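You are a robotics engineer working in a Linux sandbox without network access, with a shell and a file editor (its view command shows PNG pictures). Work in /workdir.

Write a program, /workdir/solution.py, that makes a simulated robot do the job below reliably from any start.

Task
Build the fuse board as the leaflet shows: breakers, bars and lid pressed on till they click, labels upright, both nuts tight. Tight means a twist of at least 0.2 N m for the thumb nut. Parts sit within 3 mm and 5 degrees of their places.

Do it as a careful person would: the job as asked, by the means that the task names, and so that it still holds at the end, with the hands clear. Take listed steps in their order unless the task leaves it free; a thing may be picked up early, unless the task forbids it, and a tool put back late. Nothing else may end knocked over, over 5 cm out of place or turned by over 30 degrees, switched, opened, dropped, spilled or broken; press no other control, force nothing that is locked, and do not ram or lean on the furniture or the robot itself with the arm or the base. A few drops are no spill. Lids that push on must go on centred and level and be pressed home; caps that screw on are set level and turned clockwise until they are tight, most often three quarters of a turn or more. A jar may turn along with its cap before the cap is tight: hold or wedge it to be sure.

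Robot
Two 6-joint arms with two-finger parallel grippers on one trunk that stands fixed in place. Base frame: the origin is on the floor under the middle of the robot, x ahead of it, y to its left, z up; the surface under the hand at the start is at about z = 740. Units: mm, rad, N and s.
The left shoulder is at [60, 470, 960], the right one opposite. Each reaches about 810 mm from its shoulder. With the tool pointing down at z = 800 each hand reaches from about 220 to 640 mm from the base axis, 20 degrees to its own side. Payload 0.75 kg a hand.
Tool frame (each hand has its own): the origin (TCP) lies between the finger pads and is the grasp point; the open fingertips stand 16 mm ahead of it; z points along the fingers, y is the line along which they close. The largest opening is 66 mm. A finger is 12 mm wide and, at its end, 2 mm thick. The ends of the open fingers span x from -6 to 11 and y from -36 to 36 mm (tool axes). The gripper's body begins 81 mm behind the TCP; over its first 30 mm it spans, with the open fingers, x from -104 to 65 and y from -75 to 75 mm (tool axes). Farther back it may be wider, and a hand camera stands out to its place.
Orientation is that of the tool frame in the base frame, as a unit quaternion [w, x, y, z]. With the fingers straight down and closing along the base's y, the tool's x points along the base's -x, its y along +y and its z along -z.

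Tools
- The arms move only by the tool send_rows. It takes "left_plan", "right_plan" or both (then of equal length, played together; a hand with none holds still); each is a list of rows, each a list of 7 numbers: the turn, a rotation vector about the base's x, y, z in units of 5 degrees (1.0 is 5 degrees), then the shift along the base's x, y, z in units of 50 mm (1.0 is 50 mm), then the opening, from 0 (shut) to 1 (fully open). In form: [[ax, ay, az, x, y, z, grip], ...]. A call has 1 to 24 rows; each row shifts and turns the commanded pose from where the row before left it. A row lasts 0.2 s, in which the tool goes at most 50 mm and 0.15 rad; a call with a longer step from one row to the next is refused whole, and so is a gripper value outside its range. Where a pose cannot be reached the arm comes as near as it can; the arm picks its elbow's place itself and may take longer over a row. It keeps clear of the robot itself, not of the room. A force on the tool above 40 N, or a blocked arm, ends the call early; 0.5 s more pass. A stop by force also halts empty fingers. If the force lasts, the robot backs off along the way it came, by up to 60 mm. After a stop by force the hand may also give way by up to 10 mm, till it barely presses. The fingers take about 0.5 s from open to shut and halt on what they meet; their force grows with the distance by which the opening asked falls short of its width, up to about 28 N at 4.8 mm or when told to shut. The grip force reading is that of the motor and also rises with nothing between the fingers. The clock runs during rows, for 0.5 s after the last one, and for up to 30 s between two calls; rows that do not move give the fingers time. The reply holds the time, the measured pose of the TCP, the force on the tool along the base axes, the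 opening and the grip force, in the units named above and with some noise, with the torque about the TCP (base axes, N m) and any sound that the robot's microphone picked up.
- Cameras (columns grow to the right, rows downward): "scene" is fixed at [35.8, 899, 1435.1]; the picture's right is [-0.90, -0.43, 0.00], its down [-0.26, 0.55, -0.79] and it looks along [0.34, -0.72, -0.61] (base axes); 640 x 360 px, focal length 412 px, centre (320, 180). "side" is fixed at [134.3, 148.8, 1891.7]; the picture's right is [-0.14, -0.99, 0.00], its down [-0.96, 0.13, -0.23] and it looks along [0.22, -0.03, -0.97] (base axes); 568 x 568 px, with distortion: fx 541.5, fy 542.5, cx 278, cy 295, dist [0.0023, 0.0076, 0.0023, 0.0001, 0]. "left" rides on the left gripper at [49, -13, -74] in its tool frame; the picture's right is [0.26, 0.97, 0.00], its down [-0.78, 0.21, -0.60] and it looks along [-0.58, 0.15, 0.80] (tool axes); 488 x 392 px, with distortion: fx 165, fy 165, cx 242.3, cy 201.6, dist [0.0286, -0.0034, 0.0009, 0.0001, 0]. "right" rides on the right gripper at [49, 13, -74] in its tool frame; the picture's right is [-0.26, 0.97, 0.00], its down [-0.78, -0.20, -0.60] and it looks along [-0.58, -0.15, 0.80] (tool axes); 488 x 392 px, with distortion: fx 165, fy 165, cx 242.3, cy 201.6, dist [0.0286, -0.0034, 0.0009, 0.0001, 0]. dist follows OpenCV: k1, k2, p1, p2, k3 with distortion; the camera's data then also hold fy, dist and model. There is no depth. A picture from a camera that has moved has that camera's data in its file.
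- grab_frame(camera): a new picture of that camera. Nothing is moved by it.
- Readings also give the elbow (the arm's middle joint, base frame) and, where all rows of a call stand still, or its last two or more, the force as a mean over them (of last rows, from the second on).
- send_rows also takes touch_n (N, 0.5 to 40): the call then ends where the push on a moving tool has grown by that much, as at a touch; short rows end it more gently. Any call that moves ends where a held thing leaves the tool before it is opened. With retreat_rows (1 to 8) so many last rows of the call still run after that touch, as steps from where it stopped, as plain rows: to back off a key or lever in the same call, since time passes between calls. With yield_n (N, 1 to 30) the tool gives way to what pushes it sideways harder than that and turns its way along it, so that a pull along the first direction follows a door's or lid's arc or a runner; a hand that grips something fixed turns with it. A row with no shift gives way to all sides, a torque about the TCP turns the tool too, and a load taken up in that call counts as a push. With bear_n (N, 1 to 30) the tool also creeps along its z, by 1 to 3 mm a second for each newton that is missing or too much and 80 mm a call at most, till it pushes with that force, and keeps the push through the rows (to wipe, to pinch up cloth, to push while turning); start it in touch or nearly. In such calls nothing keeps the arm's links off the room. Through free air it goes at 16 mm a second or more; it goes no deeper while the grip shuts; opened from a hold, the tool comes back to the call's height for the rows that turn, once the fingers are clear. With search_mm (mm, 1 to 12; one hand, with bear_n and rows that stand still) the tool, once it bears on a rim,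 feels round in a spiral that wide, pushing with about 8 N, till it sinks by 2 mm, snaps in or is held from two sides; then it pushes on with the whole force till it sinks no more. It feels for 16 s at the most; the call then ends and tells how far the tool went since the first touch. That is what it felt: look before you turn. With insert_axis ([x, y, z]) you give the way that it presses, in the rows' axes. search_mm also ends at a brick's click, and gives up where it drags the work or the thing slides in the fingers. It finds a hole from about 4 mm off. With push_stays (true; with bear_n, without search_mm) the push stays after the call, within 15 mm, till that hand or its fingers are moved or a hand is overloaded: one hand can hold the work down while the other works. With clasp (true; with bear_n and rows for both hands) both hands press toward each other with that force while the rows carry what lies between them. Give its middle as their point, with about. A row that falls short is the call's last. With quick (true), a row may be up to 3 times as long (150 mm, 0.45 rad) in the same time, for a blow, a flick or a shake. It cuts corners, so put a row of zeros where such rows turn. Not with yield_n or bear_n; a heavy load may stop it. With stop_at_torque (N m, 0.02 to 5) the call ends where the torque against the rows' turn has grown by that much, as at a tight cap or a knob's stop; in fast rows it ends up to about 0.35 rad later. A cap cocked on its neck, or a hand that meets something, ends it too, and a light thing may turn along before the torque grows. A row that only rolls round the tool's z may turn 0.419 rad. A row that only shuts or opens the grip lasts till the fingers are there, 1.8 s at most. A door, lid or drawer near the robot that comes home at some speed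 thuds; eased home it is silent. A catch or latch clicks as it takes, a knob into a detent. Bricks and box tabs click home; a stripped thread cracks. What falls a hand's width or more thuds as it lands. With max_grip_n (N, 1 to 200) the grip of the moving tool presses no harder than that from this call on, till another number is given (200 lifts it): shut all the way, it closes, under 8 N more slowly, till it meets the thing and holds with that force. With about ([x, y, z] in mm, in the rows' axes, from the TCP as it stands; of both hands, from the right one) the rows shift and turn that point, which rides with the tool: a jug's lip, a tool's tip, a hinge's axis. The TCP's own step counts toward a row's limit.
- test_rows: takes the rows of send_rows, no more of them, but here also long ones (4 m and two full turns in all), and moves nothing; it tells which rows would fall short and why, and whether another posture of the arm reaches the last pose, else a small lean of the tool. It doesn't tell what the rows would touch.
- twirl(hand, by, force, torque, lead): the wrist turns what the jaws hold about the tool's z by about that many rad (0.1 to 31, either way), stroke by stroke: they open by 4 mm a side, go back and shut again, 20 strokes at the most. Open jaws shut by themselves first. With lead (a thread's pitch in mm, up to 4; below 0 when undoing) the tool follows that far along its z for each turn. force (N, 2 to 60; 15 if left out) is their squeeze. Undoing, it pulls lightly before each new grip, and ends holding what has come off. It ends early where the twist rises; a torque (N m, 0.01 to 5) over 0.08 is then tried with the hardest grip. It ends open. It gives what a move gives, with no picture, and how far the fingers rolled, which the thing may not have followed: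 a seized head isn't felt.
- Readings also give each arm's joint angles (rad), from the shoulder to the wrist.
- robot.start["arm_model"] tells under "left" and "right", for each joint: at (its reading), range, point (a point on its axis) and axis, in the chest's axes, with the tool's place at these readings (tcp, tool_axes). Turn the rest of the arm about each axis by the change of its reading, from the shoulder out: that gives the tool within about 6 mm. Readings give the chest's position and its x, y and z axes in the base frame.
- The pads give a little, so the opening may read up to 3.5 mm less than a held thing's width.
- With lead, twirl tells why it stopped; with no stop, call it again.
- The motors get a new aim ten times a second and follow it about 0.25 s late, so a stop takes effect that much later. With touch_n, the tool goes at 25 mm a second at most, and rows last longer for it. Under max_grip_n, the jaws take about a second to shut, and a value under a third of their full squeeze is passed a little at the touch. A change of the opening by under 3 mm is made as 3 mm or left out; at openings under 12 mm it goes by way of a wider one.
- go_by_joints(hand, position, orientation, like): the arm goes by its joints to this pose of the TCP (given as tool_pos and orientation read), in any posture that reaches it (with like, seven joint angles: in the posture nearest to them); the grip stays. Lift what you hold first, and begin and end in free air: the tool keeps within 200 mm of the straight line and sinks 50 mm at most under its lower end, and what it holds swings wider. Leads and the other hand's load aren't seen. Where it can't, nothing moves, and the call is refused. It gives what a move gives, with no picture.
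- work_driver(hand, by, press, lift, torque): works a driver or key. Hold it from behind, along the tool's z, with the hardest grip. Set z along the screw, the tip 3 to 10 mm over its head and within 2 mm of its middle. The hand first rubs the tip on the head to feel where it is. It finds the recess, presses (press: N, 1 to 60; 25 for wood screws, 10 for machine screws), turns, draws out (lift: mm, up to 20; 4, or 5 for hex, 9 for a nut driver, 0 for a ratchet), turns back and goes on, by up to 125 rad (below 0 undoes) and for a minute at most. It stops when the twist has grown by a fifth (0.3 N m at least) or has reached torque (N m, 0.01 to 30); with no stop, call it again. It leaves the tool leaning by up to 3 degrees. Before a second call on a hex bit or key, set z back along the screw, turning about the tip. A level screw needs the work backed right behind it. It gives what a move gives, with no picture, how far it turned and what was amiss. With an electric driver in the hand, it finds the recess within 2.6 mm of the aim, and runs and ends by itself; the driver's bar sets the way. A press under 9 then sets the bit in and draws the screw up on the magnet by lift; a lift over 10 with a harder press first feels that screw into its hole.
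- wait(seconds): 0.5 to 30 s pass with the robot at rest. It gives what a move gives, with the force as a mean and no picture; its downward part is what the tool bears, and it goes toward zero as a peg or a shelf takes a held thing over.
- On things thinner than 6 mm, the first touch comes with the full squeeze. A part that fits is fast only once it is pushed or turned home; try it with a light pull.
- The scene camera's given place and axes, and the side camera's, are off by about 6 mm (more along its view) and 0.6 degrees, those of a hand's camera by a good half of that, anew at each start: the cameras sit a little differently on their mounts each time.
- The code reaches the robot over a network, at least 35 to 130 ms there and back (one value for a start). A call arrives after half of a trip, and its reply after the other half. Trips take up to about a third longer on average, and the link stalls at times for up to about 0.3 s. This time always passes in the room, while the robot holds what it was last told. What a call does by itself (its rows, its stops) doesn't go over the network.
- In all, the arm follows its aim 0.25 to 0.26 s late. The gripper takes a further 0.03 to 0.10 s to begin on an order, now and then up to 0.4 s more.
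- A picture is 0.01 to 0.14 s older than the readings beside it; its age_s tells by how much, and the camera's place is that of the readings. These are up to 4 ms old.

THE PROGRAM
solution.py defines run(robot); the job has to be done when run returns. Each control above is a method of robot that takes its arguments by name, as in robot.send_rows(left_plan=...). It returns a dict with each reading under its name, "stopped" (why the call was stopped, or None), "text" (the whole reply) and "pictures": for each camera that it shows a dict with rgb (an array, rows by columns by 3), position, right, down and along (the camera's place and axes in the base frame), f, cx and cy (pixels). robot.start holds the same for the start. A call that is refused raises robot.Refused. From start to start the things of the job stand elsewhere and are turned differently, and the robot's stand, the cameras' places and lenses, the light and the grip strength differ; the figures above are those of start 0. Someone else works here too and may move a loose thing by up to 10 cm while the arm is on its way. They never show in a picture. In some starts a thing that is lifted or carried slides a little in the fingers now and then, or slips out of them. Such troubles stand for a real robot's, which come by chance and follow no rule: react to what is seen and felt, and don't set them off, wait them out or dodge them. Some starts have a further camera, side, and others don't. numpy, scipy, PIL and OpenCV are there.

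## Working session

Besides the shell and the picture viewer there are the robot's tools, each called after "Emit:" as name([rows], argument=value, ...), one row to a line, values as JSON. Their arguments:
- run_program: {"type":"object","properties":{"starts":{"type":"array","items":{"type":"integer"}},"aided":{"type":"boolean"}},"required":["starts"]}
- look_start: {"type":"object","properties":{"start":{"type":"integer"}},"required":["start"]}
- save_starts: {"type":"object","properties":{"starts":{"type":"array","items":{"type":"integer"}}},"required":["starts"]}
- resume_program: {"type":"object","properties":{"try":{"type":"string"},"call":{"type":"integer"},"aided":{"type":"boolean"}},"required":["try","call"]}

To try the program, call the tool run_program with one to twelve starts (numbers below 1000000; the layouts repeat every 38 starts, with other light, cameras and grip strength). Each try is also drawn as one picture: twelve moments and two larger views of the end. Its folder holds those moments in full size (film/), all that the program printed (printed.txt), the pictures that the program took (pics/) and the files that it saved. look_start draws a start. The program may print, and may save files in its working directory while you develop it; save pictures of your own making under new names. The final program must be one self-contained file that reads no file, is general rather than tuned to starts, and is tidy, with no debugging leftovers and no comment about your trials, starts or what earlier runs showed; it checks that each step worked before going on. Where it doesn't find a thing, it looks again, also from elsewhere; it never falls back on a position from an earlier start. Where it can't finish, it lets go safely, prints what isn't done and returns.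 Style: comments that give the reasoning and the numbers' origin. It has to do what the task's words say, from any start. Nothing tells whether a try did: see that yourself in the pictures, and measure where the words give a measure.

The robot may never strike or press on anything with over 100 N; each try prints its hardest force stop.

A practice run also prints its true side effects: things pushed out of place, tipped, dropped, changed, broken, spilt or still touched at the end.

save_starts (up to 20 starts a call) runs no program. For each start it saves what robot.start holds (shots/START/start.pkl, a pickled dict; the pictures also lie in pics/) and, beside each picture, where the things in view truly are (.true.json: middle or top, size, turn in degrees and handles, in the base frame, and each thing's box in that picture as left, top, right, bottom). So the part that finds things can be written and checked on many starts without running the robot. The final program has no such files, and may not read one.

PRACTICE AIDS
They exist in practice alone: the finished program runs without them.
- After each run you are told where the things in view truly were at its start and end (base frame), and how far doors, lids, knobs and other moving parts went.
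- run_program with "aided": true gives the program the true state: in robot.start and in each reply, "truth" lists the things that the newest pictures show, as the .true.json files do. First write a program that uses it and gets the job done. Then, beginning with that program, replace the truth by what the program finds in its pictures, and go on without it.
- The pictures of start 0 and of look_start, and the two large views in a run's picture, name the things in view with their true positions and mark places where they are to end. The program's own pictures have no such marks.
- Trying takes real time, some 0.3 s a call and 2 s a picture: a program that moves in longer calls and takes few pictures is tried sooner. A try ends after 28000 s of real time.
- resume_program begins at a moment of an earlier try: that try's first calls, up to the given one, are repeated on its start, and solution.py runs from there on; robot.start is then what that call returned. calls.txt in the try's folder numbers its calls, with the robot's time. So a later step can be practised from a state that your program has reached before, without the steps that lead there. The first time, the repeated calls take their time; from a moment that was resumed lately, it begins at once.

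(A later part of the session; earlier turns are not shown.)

View /workdir/v/a.png

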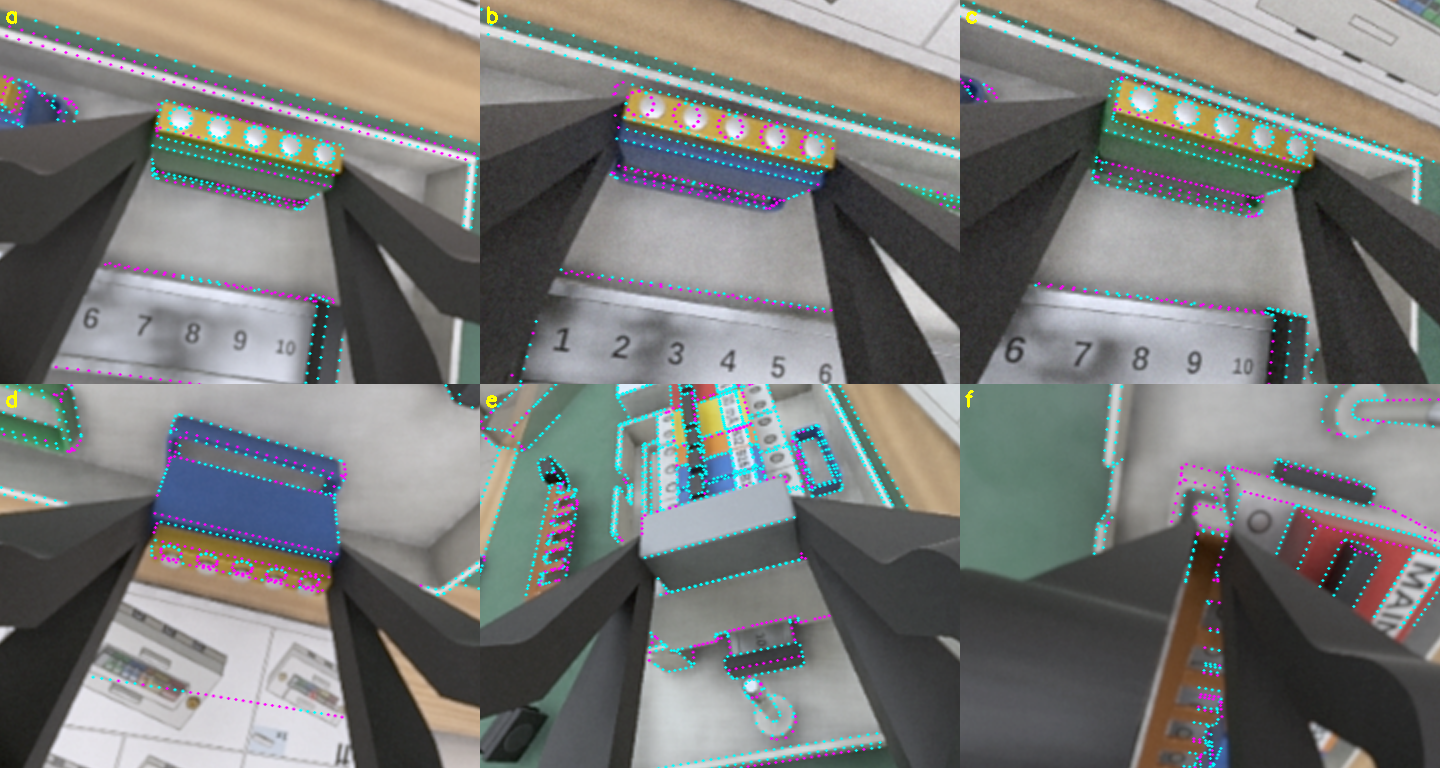

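```bash
cd /workdir; cat /tmp/m1.txt | tail -20; tail -40 /tmp/mock1/out.txt; wc -l src/*; ps aux | grep -c mock
```

```text
 160    look l fixed 0.87 hand [ 0.  0. -0.] main 328/340 moved [0. 0. 0.][-0.1  0.   0. ] 
 161     line err [ 0.  0. -0.] 
 162     line err [ 0.  0. -0.] 
 163     holds 43.99999999999984 0
 165    look l fixed 0.85 hand [ 0.  -0.   0.1] main 286/298 moved [-0.  -0.   0.1][-0.  0. -0.]  part [ 3.  -4.5 85.1][-0.  0. -0.]
 165     hold [-0.  0.  0.][-0.1  0.   0. ] 
 166     line err [0. 0. 0.]  part [ 2.1 -2.9 43.3][-0.  0. -0.]
 167    look l fixed 0.86 hand [-0.  -0.  -0.1] main 294/303 moved [ 0.  -0.  -0.1][ 0.  -0.1  0. ]  part [ 2.1 -3.  43.2][-0. -0. -0.]
 167     hold [ 0. -0.  0.][0.1 0.  0. ] 
 168     line err [0.  0.1 0. ]  part [ 2.  -2.9 38.3][-0. -0. -0.]
 169     line err [0.1 0.1 0. ]  part [ 2.  -2.9 23.3][-0. -0. -0.]
 170     line err [-0. -0.  0.]  part [-0.   0.  17.4][-0. -0. -0.]
 171    look l fixed 0.85 hand [-0. -0.  0.] main 275/287 moved [ 0. -0.  0.][-0. -0. -0.]  part [-0.  -0.  17.4][-0.  -0.1 -0. ]
 171     hold [ 0. -0. -0.][0. 0. 0.] 
 172     line err [ 0. -0.  0.]  part [-0.   0.  12.4][-0.  -0.1 -0. ]
 173     line err [0. 0. 1.]  part [-0.  0.  3.][-0.  -0.1 -0. ]
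 174     press 12 F [0, 0, 0] z 75.2  part [-0.  0.  3.][-0.  -0.1 -0. ]
 175    >> ['heard: snap']
 175     press 20 F [0, 0, 0] z 72.2  part [-0.  0. -0.][-0.  -0.1 -0. ]
 178     line err [-0.  -0.1  0. ] 
 178   inserted True
 178 == trip t 195 wall 85 wait 40 pics 38
 178  pick trip right cost 23 at [-222.8 -316.1   16.3] tilt 89 w 44 pad [ 0.  -6.  58.5] lean 29 > 60 to [-140.7   -5.4    0. ] False
 182    look r fixed 0.54 hand [-0.1  0.  -0.2] trip 315/325 moved [-0.1  0.1 -0. ][0. 0. 0.] 
 183     line err [0.  0.1 0. ] 
 184     line err [-0.2  0.1 -0. ] 
 185     holds 43.99999999999984 0
 185   put
 188    look r fixed 0.87 hand [ 0.3 -0.1  0.3] trip 286/295 moved [ 0.3 -0.1  0.4][ 0.  -0.1 -0.1] 
 188     hold [ 0.1 -0.  -0.1][-0.1  0.1 -0. ] 
 189     line err [-0.3  0.2  1.6] 
 192     line err [-0.   0.1  0. ] 
 192  pick trip left cost 9 at [-141.    -5.1   37.9] tilt 0 w 44 pad [ 0.   0.  58.5] lean 7 > 7 to [ 0.1 35.9  6. ] True
 196    look l fixed 0.85 hand [ 0. -0.  0.] trip 335/349 moved [-0.  0.  0.][-0.   0.   0.1] 
 197     line err [-0. -0. -0.] 
 198     line err [ 0.  0. -0.] 
 199     holds 43.99999999999984 0
 201    look l fixed 0.86 hand [0.1 0.  0. ] trip 281/292 moved [-0.  -0.   0.1][-0. -0. -0.]  part [ 3.  -4.6 85.1][-0.  -0.  -0.1]
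 201     hold [ 0.   0.1 -0. ][-0.   0.   0.1] 
 202     line err [ 0.  0. -0.]  part [ 2.  -2.9 43.3][-0. -0. -0.]
    84 src/10_base.py
   116 src/20_shape.py
   122 src/25_parts.py
   283 src/30_sight.py
   133 src/35_belief.py
   117 src/40_arm.py
   144 src/45_scene.py
   289 src/47_find.py
    61 src/48_room.py
   199 src/50_motion.py
   206 src/60_plan.py
   544 src/70_job.py
  2298 total
4
```

```bash
cd /workdir; cat src/70_job.py
```

```text
# ---------------------------------------------------------------- the job

# By kind, in mm over the seat: where it is lined up; for each rim on its way, where it can catch on it and below
# which it is past it; and where the fingers must have room to let it go. Then whether it clicks.
Fit = collections.namedtuple('Fit', 'over rims loose clicks')
FITS = {'grommet': Fit(45, [(23, 16)], 2, False), 'comb': Fit(42, [(8.3, 6)], 3, True),
        'sleeve': Fit(75, [(53, 49)], 2, False), 'cover': Fit(45, [(13, 6.5)], 2, False),
        'nut': Fit(35, [(10.6, 9.3)], 7, False), 'lid': Fit(36, [(5.1, 8)], 2, True),
        **{kind: Fit(34, [(8.8, 6.5)], 3, True) for kind in ('neutral', 'earth')},
        **{kind: Fit(85, [(33.3, 28), (7.4, 7.4)], 2, True) for kind in MODULES}}
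# A module passes its first rim this far aside, clear of its neighbour and of the comb's trough.
MODULE_ASIDE = np.array([2, -3, 0])
# Breakers click at about 20 N, the bars and the comb at 25 N; the robot stops by itself at 40 N.
PUSHES = 12, 20, 27, 33, 39
# Shut on nothing, the jaws read less than this; the thinnest hold is 7 mm.
EMPTY = 3
# Twice the twist that the task asks for, since the arm feels it only to some tenths.
TWIST = 0.4
NUT_TURNS = 6.5
# The places on the mat at which the first pictures are aimed, then those for a further search.
SURVEY = ([('right', x, y) for x, y in ((0, -400), (-200, -400), (-200, -180), (-40, -200))]
          + [('left', x, y) for x, y in ((-70, 60), (-200, 70), (-200, 330), (0, 330))])
BEAT = np.array([(x, y, 0) for x in (-220, -70, 80) for y in (-400, -250, -90, 70, 230, 390)], float)


def way_out(T):
    """As near to straight up as the open fingers can go without brushing what is between them."""
    return unit(Z - T[:3, 1] * T[2, 1])


class Job:
    def __init__(self, robot):
        self.robot, self.scene = robot, Scene(robot.start)
        self.belief, self.housing = self.scene.belief, self.scene.housing
        self.arms = {name: Arm(robot, self.scene, name) for name in self.scene.hands}
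        self.parked, self.in_hand, self.sky = set(), None, None

    @property
    def clicked(self):
        """Whether a click was heard since this step began."""
        return any(arm.clicks for arm in self.arms.values())

    # ------------------------------------------------------------ moving about

    def park(self, arm):
        if arm.name not in self.parked:
            arm.travel(self.scene.base.T @ pose(DOWN, (300, -450 * arm.tool.side, 1030)), self.sky, OPEN)
            self.parked.add(arm.name)

    def use(self, name):
        """An arm to work with, once the other is out of its way."""
        self.park(self.arms['left' if name == 'right' else 'right'])
        self.parked.discard(name)
        return self.arms[name]

    # ------------------------------------------------------------ looking

    def view_from(self, point, sight, charge, name=None):
        """Takes a hand, the named one if it can, to where a point lies at sight in its frame. Returns its arm."""
        planner = Planner(self.scene)
        wanted = [other == name if name else other not in self.parked for other in planner.names]
        name, T = planner.pointing(point, sight, OPEN, 0, charge - np.c_[wanted] * (20 if name else 2))
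        arm = self.use(name)
        arm.travel(T, self.sky, OPEN)
        return arm

    def view_of(self, point, heading, name=None):
        """A view from 180 mm above, with the camera facing about that way."""
        return self.view_from(point, Z * 180, 3 * ATTITUDES[:, :2, 0] @ (np.cos(heading), np.sin(heading)), name)

    def view_aslant(self, point, name):
        """A close view between the open fingers, about 50 degrees off the vertical."""
        sight = np.array([-35, 0, 55])
        return self.view_from(point, sight, 25 * np.abs(ATTITUDES[:, 2] @ unit(sight) + 0.65), name)

    def survey(self):
        scene, shots, evidence = self.scene, [], []
        for name, arm in self.arms.items():
            scene.see(arm.hand, self.robot.start['pictures'][name])
            arm.sync()
        self.sky = Room(scene.hazards + [Thing('clutter', np.eye(4))])
        for name, x, y in SURVEY:
            arm = self.view_of(np.array([x, y, 0]), 0, name)
            picture = self.robot.grab_frame(camera=arm.name)['pictures'][arm.name]
            scene.see(arm.hand, picture)
            shots.append((arm.hand, arm.tool.q, picture))
        # The first pictures are fitted once more with all that the later ones taught about the arms.
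        for hand, q, picture in shots:
            hand.tool.q = q
            view = scene.see(hand, picture).view
            view.freeze()
            evidence.append(Evidence(view))
        for arm in self.arms.values():
            arm.note(arm.reply)
        Search(scene, evidence).find(scene.parts)
        self.seek(scene.parts, np.array([80, -330, 0]), 3, evidence)

    def seek(self, parts, near, views, evidence=()):
        """Looks for lost parts from ever new places, beginning near a point."""
        evidence, near = list(evidence), near * (1, 1, 0)
        places = [near, near] + 2 * list(BEAT[np.argsort(norm(BEAT - near, axis=1))])
        for k, point in enumerate(places[:views]):
            if all(part.local is not None for part in parts):
                return
            try:
                view = self.view_of(point, 2.4 * k + dice.normal(0, 0.3)).look().view
            except Trouble:
                continue
            view.freeze()
            evidence.append(Evidence(view))
            if len(evidence) > 1:
                Search(self.scene, evidence[-4:], fallen=True).find(parts)

    def search(self, view, unknown):
        """A search in one view for some parts, with all other things in their places."""
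        search = Search(self.scene, [Evidence(view)], fallen=True)
        search.explain([thing for thing in self.scene.things if thing not in unknown])
        return search

    def look(self, arm):
        """Takes a picture. Parts that are lost, or have gone from their places, are sought in it."""
        edges = arm.look()
        doubtful = [part for part in self.scene.loose if part is not self.in_hand
                    and edges.agreement(part)[1] < 0.25 * edges.agreement(part)[0] - 5]
        if doubtful or self.scene.lost:
            search = self.search(edges.view, doubtful)
            for part in doubtful:
                if search.judge(part)[0] < -CLEAR_GAIN:
                    part.lose()
            search.find(self.scene.lost, (0.55,))
        return edges

    def confirm(self, part, edges, *guesses):
        """Tells whether a picture shows a part about where it is thought to be, or at one of some other poses.
        If not, the part is sought in all of the picture."""
        search, T = self.search(edges.view, [part]), part.T
        if is_there(part, edges.agreement(part), 0.5) and search.judge(part)[0] > 0 and (search.likeliest(part) == T).all():
            return True
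        part.lose()
        if any(search.judge(Thing(part.kind, guess))[0] > 0 and search.take(part, guess, 0.45) for guess in (T, *guesses)):
            return True
        search.find([part])
        return False

    def check_hold(self, arm):
        """Looks how the part now lies in the fingers. That it has slid far is believed only if it fits clearly better."""
        part, belief = arm.hand.held, self.belief
        if arm.hand.opening < EMPTY:
            raise Trouble(f'the {part.kind} is no longer in the hand')
        belief.loosen(part, spreads((0.7, 0.2, 0.7), (0.6, 1.2, 0.6)), PADS)
        edges = self.look(arm)
        (shown, matched), before = edges.agreement(part), belief.memory()
        if matched < 0.6 * shown:
            belief.loosen(part, spreads((5, 1, 5), (4, 12, 4)), PADS)
            belief.seek(edges.view, self.scene.things, [part], 0.8)
            shown, again = belief.fit([edges.view], self.scene.things, [part])[0].agreement(part)
            if again < max(1.5 * matched + 5, 0.45 * shown):
                belief.recall(before)

    def touched(self, arm):
        """A push bends the arm in ways that its readings don't tell. The mat can slide, and the housing on it."""
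        self.belief.loosen(arm.tool, np.repeat([0, 0.003], 6))
        self.belief.loosen(self.scene.base, spreads((0.4, 0.4, 0), (0, 0, 0.04)))
        self.belief.loosen(self.housing, spreads((0.3, 0.3, 0), (0, 0, 0.1)))

    # ------------------------------------------------------------ picking and placing

    def pick(self, leg):
        arm, part = self.use(leg.hand), leg.part
        part.local = leg.start
        T = part.T @ leg.grasp
        arm.travel(arm.above(T, Planner(self.scene, part).room, HOVER, way_out(T)), self.sky, OPEN)
        self.belief.loosen(part, spreads((2, 2, 0), (0, 0, 3)))
        if (not self.confirm(part, self.look(arm))
                or (np.abs(gap(T, part.T @ leg.grasp)) > spreads(10, 12)).any()):
            raise Trouble(f'the {part.kind} is not where it was')
        T, room = part.T @ leg.grasp, Planner(self.scene, part).room
        leeway = room.leeway(T[None], np.array([min(leg.width + PLAY, OPEN)]))[0]
        # The spare room is shared between the fingers' insides and outsides.
        opening = min(leg.width + PLAY + (0, 2, 4, 7, 10)[leeway], OPEN)
        height = (arm.tool.T - T)[:3, 3] @ way_out(T)
        arm.line(shifted(T, way_out(T) * 0.75 * height), speed=10, grip=opening / OPEN)
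        arm.line(T, speed=10)
        if norm(gap(arm.tool.T, T)[:3]) > 2:
            arm.line(T, speed=10)
        blocked = norm(gap(arm.tool.T, T)[:3]) > 4.5
        if not blocked:
            arm.jaws(0)
        # The pads give by up to 3.5 mm.
        if blocked or not -5 < arm.hand.opening - leg.width < 3:
            arm.jaws(opening)
            arm.line(arm.above(arm.tool.T, room, HOVER, way_out(T)))
            raise Trouble(f'the fingers missed the {part.kind}')
        # The jaws bring the part to their middle and square to the pads; along them it stays as it lay.
        planned, axis = leg.grasp @ pose(p=PADS), leg.grasp[:3, 1]
        shift, turn = gap(planned, inv(part.T) @ arm.tool.T @ pose(p=PADS)).reshape(2, 3)
        part.local = pose(p=PADS) @ inv(nudged(planned, np.r_[shift - axis * (axis @ shift), axis * (axis @ turn)]))
        part.parent, arm.hand.held = arm.tool, part
        self.belief.admit(part, spreads((0.8, 0.4, 0.8), (0.6, 1, 0.6)), PADS)
        return arm, room

    def release(self, arm, room, spare):
        part = arm.hand.held
        with contextlib.suppress(Stop):
            arm.press(arm.tool.T, 0, rows=2, rest=0)
        part.local, part.parent, arm.hand.held = part.T, self.scene.bench, None
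        self.belief.admit(part, spreads(1.5, 3))
        arm.jaws(arm.hand.opening + spare)
        arm.line(arm.above(arm.tool.T, room, HOVER, way_out(arm.tool.T)), speed=16)

    def put(self, arm, spot, room):
        part = arm.hand.held
        arm.travel(arm.above(spot @ inv(part.local), room, 25), self.sky)
        self.check_hold(arm)
        if Planner(self.scene, part).room.headroom(place(spot, part.shape.skin), 0, 0) < -3:
            raise Trouble(f'the place for the {part.kind} is taken')
        arm.line(*shifted(spot, np.outer((15, -1.5), Z)) @ inv(part.local), speed=9, touch=True)
        if part.middle[2] - place(spot, part.shape.middle)[2] > 5:
            raise Trouble(f'something is under the {part.kind}')
        self.release(arm, room, PLAY + 4)
        part.local = room.settle(part.shape, SET_DOWN.get(part.kind, UPRIGHT), part.T[None])[0]
        self.belief.admit(part, RESTING)

    def recover(self):
        """Frees the hands: a part that has fallen counts as lost, one that is still held is put down.
        If it has turned in the fingers, they may have room only when it is let go a little above the mat."""
        for h, arm in enumerate(self.arms.values()):
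            for height in (0, 0, 4, 8, 12):
                part = arm.hand.held
                if part is None or self.clicked:
                    break
                with contextlib.suppress(Trouble):
                    arm.jaws(0)
                    if arm.hand.opening < EMPTY:
                        part.lose()
                        arm.hand.held = None
                        break
                    planner, so_far = Planner(self.scene, part), np.where(np.arange(2) == h, 0, np.inf)[:, None]
                    grasp, width = inv(part.local)[None], np.array([arm.hand.opening])
                    self.put(arm, planner.any_spot(grasp, width, so_far, part.middle, height)[2], planner.room)
            self.let_go(arm)

    def let_go(self, arm):
        """Lowers a part that could not be put down properly onto whatever is under it, and opens the hand."""
        part = arm.hand.held
        if part:
            room = Planner(self.scene, part).room
            height = room.headroom(place(part.T, part.shape.skin), 0, 0)
            with contextlib.suppress(Trouble):
                arm.line(shifted(arm.tool.T, -Z * max(height, 0)), speed=9, touch=True)
            with contextlib.suppress(Trouble):
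                self.release(arm, room, PLAY + 2)

    def make_room(self, part, seat):
        """Moves a loose part that keeps the fingers from this one or from its seat, or else just the nearest."""
        planner, fit = Planner(self.scene, part), FITS[part.kind]
        seats = shifted(seat.T, Z * fit.loose) @ ways_round(part.kind)
        poses, rise = (planner.starts(), HOVER) if planner.can_hold(seats, fit.over) else (seats, fit.over)
        point, freeing = place(poses[0], part.shape.middle), []
        others = sorted((other for other in self.scene.loose if other is not part),
                        key=lambda other: other.shape.outside(place(inv(other.T), point)[None])[0])[:5]
        for other in others:
            T, other.local = other.local, None
            freeing += [other] * int(Planner(self.scene, part).can_hold(poses, rise))
            other.local = T
        for other in freeing + others * (poses is not seats):
            with contextlib.suppress(Trouble):
                leg = Planner(self.scene, other).leg_aside(point)
                break
        else:
            raise Trouble(f'no hand can bring the {part.kind} to its seat')
        self.in_hand = leg.part
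        try:
            arm, room = self.pick(leg)
            self.put(arm, leg.goal, room)
        finally:
            self.in_hand = part

    # ------------------------------------------------------------ seating

    def push(self, arm, T):
        """Presses down at T, ever harder, till it clicks or the hand has slid past it."""
        self.touched(arm)
        for force in PUSHES:
            height = (arm.tool.T - T)[2, 3]
            if self.clicked or height < -4 or arm.load > 33:
                break
            arm.press(shifted(T, Z * height), force)

    def insert(self, arm, seat, room):
        """Brings the held part into its seat, rim by rim, and lets it go."""
        part = arm.hand.held
        fit, module = FITS[part.kind], part.kind in MODULES

        def off():
            return (part.T - seat.T)[:3, 3]

        def at(height, shift=0):
            # To turn the wrist for an error that moves no corner by 0.6 mm would do more harm than good.
            near = norm(gap(part.T, seat.T)[3:]) * part.shape.radius < 0.6
            return pose((part if near else seat).T[:3, :3], seat.T[:3, 3] + Z * height + shift) @ inv(part.local)

        def check():
            self.check_hold(arm)
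            T, body = at(fit.loose), RADII > 10
            if not arm.reaches(T) or room.headroom(place(T, balls_at(arm.hand.opening)[body]), RADII[body] - 3, 0) < 0:
                raise Trouble(f'the {part.kind} has turned in the fingers')

        def dip(start, entry, shift):
            arm.line(start, at(entry + 10, shift), speed=12)
            check()
            arm.line(at(entry + 5, shift), speed=4)
            if norm((off() - shift)[:2]) > 1.1:
                arm.line(at(entry + 3, shift), speed=4)
            arm.line(at(entry + 1, shift), at(max(entry - 10, 2 if module else -1), shift), speed=4, touch=True)

        def sink():
            """The rest of the way from below the last rim. Tells whether the part may be let go."""
            if off()[2] > 9 and not module:
                arm.line(at(off()[2] - 4), at(-1), speed=6, touch=True)
            # The comb is held off its middle, so it is pressed in later. Nor is a module pressed on out of place:
            # it would click anywhere along the rail.
            if module and not -1.5 < off()[1] < 2.5:
                return False
            if fit.clicks and part.kind != 'comb' and off()[2] < 10:
                self.push(arm, at(0))
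            elif off()[2] > 2:
                arm.press(shifted(at(0), Z * off()[2]), 5)
            if part.shape.radius > 25 and not self.clicked:
                # With one end caught, a long part turns in the fingers, which then go down as if it were in.
                self.touched(arm)
                check()
            return off()[2] < fit.loose + 3 and norm(gap(part.T, seat.T)[3:5]) * part.shape.radius < 2.5

        # The arm is too soft to slide a part about on a rim, so one that catches is lifted and tried again.
        rims, aim, misses = [], np.zeros(3), 0
        while not self.clicked:
            if misses > 13:
                raise Trouble(f'the {part.kind} does not go into its seat')
            try:
                if rims:
                    start = shifted(arm.tool.T, Z * max(rims[0][0] + 8 - off()[2], 1))
                else:
                    arm.travel(at(fit.over, 1.5 * MODULE_ASIDE * module), self.sky)
                    check()
                    rims, start = list(fit.rims), at(fit.over - 6, MODULE_ASIDE * module)
                (entry, inside), shift = rims[0], aim + MODULE_ASIDE * (len(rims) > 1)
                dip(start, entry, shift)
                # Heights are known only to a millimetre or two, so the bound gives a little with every miss.
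                if off()[2] < inside + 0.2 * misses:
                    if len(rims) > 1:
                        rims, aim = rims[1:], np.zeros(3)
                        continue
                    if sink():
                        break
                # A caught part slides a little. The next try starts half that way back, and further out on a spiral.
                spiral = spin(2, 2.4 * misses) @ X * 0.45 * np.sqrt(misses + 1)
                aim, misses = spiral + np.clip(shift - off(), -3, 3) * (0.5, 0.5, 0), misses + 1
            except Stop:
                rims, misses = [], misses + 5
            self.touched(arm)
        self.release(arm, room, PLAY + 1)

    def thumb(self, part):
        """Presses a part that lies in its seat with the shut fingertips. Returns the arm that did it."""
        top = (4, 0, NOSE_TOP) if part.kind in MODULES else (0, 0, 2 * part.shape.middle[2])
        planner = Planner(self.scene)
        name, T = planner.pointing(place(part.T, top) + Z * 5, FINGERTIP, 0, 30, 0)
        arm, grasp = self.use(name), inv(part.T) @ shifted(T, -Z * 5)
        arm.travel(arm.above(T, planner.room, 20), self.sky, 0)
        self.look(arm)
        with contextlib.suppress(Stop):
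            arm.line(shifted(part.T @ grasp, Z * 12), part.T @ grasp, speed=7, touch=True)
            self.push(arm, shifted(part.T @ grasp, -Z * 5))
            arm.press(arm.tool.T, 0, rows=2, rest=0)
        arm.line(arm.above(arm.tool.T, planner.room, HOVER), speed=16)
        self.belief.loosen(part, spreads((0.5, 0.5, 3), 2))
        return arm

    def misfit(self, part, seat):
        """How far a part is from its seat: across and upward in mm, and in degrees."""
        shift = part.middle - place(seat.T, part.shape.middle)
        if part.kind in ROUND:
            return norm(shift[:2]), shift[2], np.arccos(min(abs(part.T[2, 2]), 1)) / DEG
        return norm(shift[:2]), shift[2], min(norm(gap(T, part.T)[3:]) for T in seat.T @ ways_round(part.kind)) / DEG

    def lies_in(self, arm, part, seat):
        """Looks whether a part that was let go is over its seat and below the rim."""
        self.confirm(part, self.look(arm), seat.T)
        if part.local is None:
            raise Trouble(f'the {part.kind} is not to be seen at its seat')
        if part.kind != 'nut' and self.misfit(part, seat)[1] > 1:
            # A picture from above tells little of heights.
            self.belief.loosen(part, spreads((0, 0, 1.5), 0))
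            self.look(self.view_aslant(part.middle, arm.name))
        across, up, turn = self.misfit(part, seat)
        return across < 4 and turn < 8 and up < max(FITS[part.kind].rims[-1][1] + 1, FITS[part.kind].loose + 4)

    def screw(self, nut, seat):
        """Turns a nut down in bouts of about two turns, with a look before each. Tells whether it is tight."""
        planner, stops = Planner(self.scene, nut), 0
        name, poses = planner.strokes(seat.T)
        arm, poses = self.use(name), inv(seat.T) @ poses

        def stroke():
            return shifted(seat.T @ poses, Z * self.misfit(nut, seat)[1])

        # It is tight when the twist has stopped the hand twice, the second time at once.
        while stops < 2 and nut.turns < NUT_TURNS + 3:
            arm.travel(arm.above(stroke()[0], planner.room, 25), self.sky, NUT_OPENING)
            self.touched(arm)
            self.belief.loosen(nut, spreads((0, 0, 0.7), 0))
            self.look(arm)
            arm.line(shifted(stroke()[0], Z * 15), stroke()[0], speed=12)
            try:
                for k in range(int(np.ceil(2 * 360 / 5 / len(poses)))):
                    if k:
                        arm.jaws(NUT_OPENING)
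                        arm.follow(arm.tool.joints(stroke()[::-1]), 48, rest=0)
                    arm.jaws(0)
                    if abs(arm.hand.opening - 25) > 3:
                        raise Trouble('the fingers missed the nut')
                    through = arm.twist(stroke(), TWIST)
                    turned = norm(arm.tool.joints(stroke()) - arm.tool.q, axis=1).argmin() * 5 / 360
                    # The thread's pitch is 1 mm.
                    nut.local = shifted(nut.local, -Z * np.clip(self.misfit(nut, seat)[1], 0, turned))
                    nut.turns += turned
                    stops = 0 if through else 1 if turned > 0.1 else stops + 1
                    if stops:
                        break
            finally:
                arm.jaws(NUT_OPENING)
                arm.line(shifted(arm.tool.T, Z * 28), speed=14)
        if stops > 1 and nut.turns > NUT_TURNS - 1:
            return True
        # The count and the twist disagree. A nut that is down although it still turns has slipped in the pads.
        self.belief.loosen(nut, spreads((0, 0, 4), 0))
        self.look(self.view_aslant(nut.middle, name))
        up = self.misfit(nut, seat)[1]
        if up > 5 and not stops:
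            nut.local, nut.parent, nut.turns = nut.T, self.scene.bench, None
            self.belief.admit(nut, spreads(2, 3))
        return up < 2.5

    def finish(self, arm, part, seat):
        """Checks a part that was let go at its seat, and does what is left to do. Tells whether it is home."""
        if self.clicked or not self.lies_in(arm, part, seat):
            return self.clicked
        across, up, turn = self.misfit(part, seat)
        if FITS[part.kind].clicks:
            arm = self.thumb(part)
            if not self.clicked:
                self.lies_in(arm, part, seat)
            return self.clicked
        if part.kind == 'nut':
            # From now on it is only turned: to pull at it would lift the housing.
            part.local, part.parent, part.turns = shifted(seat.local, Z * up), self.housing, 0
            self.belief.admit(part, spreads((0.3, 0.3, 1), 0.5))
            return self.screw(part, seat)
        if part.kind == 'grommet' and 1.8 < up < 5:
            # Only its underside has a groove, 3 mm deep. So it stands on its head.
            part.local = part.T @ overturned('grommet')
        return up <= (1.8 if part.kind == 'grommet' else 2.5) and turn < 5

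    # ------------------------------------------------------------ the steps

    def plan(self, parts, seat):
        fit = FITS[parts[0].kind]
        for skews in SKEWS:
            leg = min((Planner(self.scene, part).first_leg(shifted(seat.T, Z * fit.loose), fit.over, skews)
                       for part in parts), key=lambda leg: leg.cost)
            if np.isfinite(leg.cost):
                break
        return leg

    def candidates(self, kind):
        """The part that was begun with, or else all of its kind that aren't built in; sought if none is known."""
        parts = [self.in_hand] if self.in_hand else [p for p in self.scene.parts if p.kind == kind and p.seat is None]
        if all(part.local is None for part in parts):
            self.seek(parts[:1], np.zeros(3) if parts[0].last is None else parts[0].last, 2 + 2 * len(BEAT))
        return [part for part in parts if part.local is not None]

    def advance(self, parts, seat):
        """Takes one of some like parts one leg further. Tells whether it is then home."""
        if parts[0].turns is not None:
            return self.screw(parts[0], seat)
        leg = self.plan(parts, seat)
        if not np.isfinite(leg.cost):
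            self.make_room(leg.part, seat)
            return False
        part = self.in_hand = leg.part
        # Unless this leg works, another grasp is liked better next time.
        part.failed.append((leg.hand, leg.grasp))
        arm, room = self.pick(leg)
        if not leg.last:
            self.put(arm, leg.goal, room)
            part.failed.pop()
            return False
        seat = Frame(min(seat.local @ ways_round(part.kind), key=lambda T: norm(gap(T, leg.goal)[3:])), self.housing)
        self.insert(arm, seat, room)
        return self.finish(arm, part, seat)

    def mount(self, kind, seat):
        """One step of the leaflet. Tells whether it is done."""
        self.in_hand = None
        for arm in self.arms.values():
            arm.clicks = 0
        for _ in range(16):
            parts = self.candidates(kind)
            if not parts:
                print(f'No {kind} is to be seen.')
                break
            try:
                home = self.advance(parts, seat)
            except Trouble as trouble:
                print(f'{kind}: {trouble}')
                self.recover()
                home = self.clicked
            if home:
                part = self.in_hand
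                part.local, part.parent, part.seat = seat.local, self.housing, seat
                self.belief.admit(part, spreads((0.5, 1, 0.5), 0.5))
                return True
        return False

    def build(self):
        left = list(SEATS)
        try:
            self.survey()
            while left and self.mount(left[0][0], Frame(left[0][1], self.housing)):
                left.pop(0)
        except Trouble as trouble:
            print(trouble)
        for arm in self.arms.values():
            self.let_go(arm)
            with contextlib.suppress(Trouble):
                self.park(arm)
        print('Not done: ' + ', '.join(kind for kind, _ in left) if left else 'The fuse board is built.')


def run(robot):
    Job(robot).build()
```

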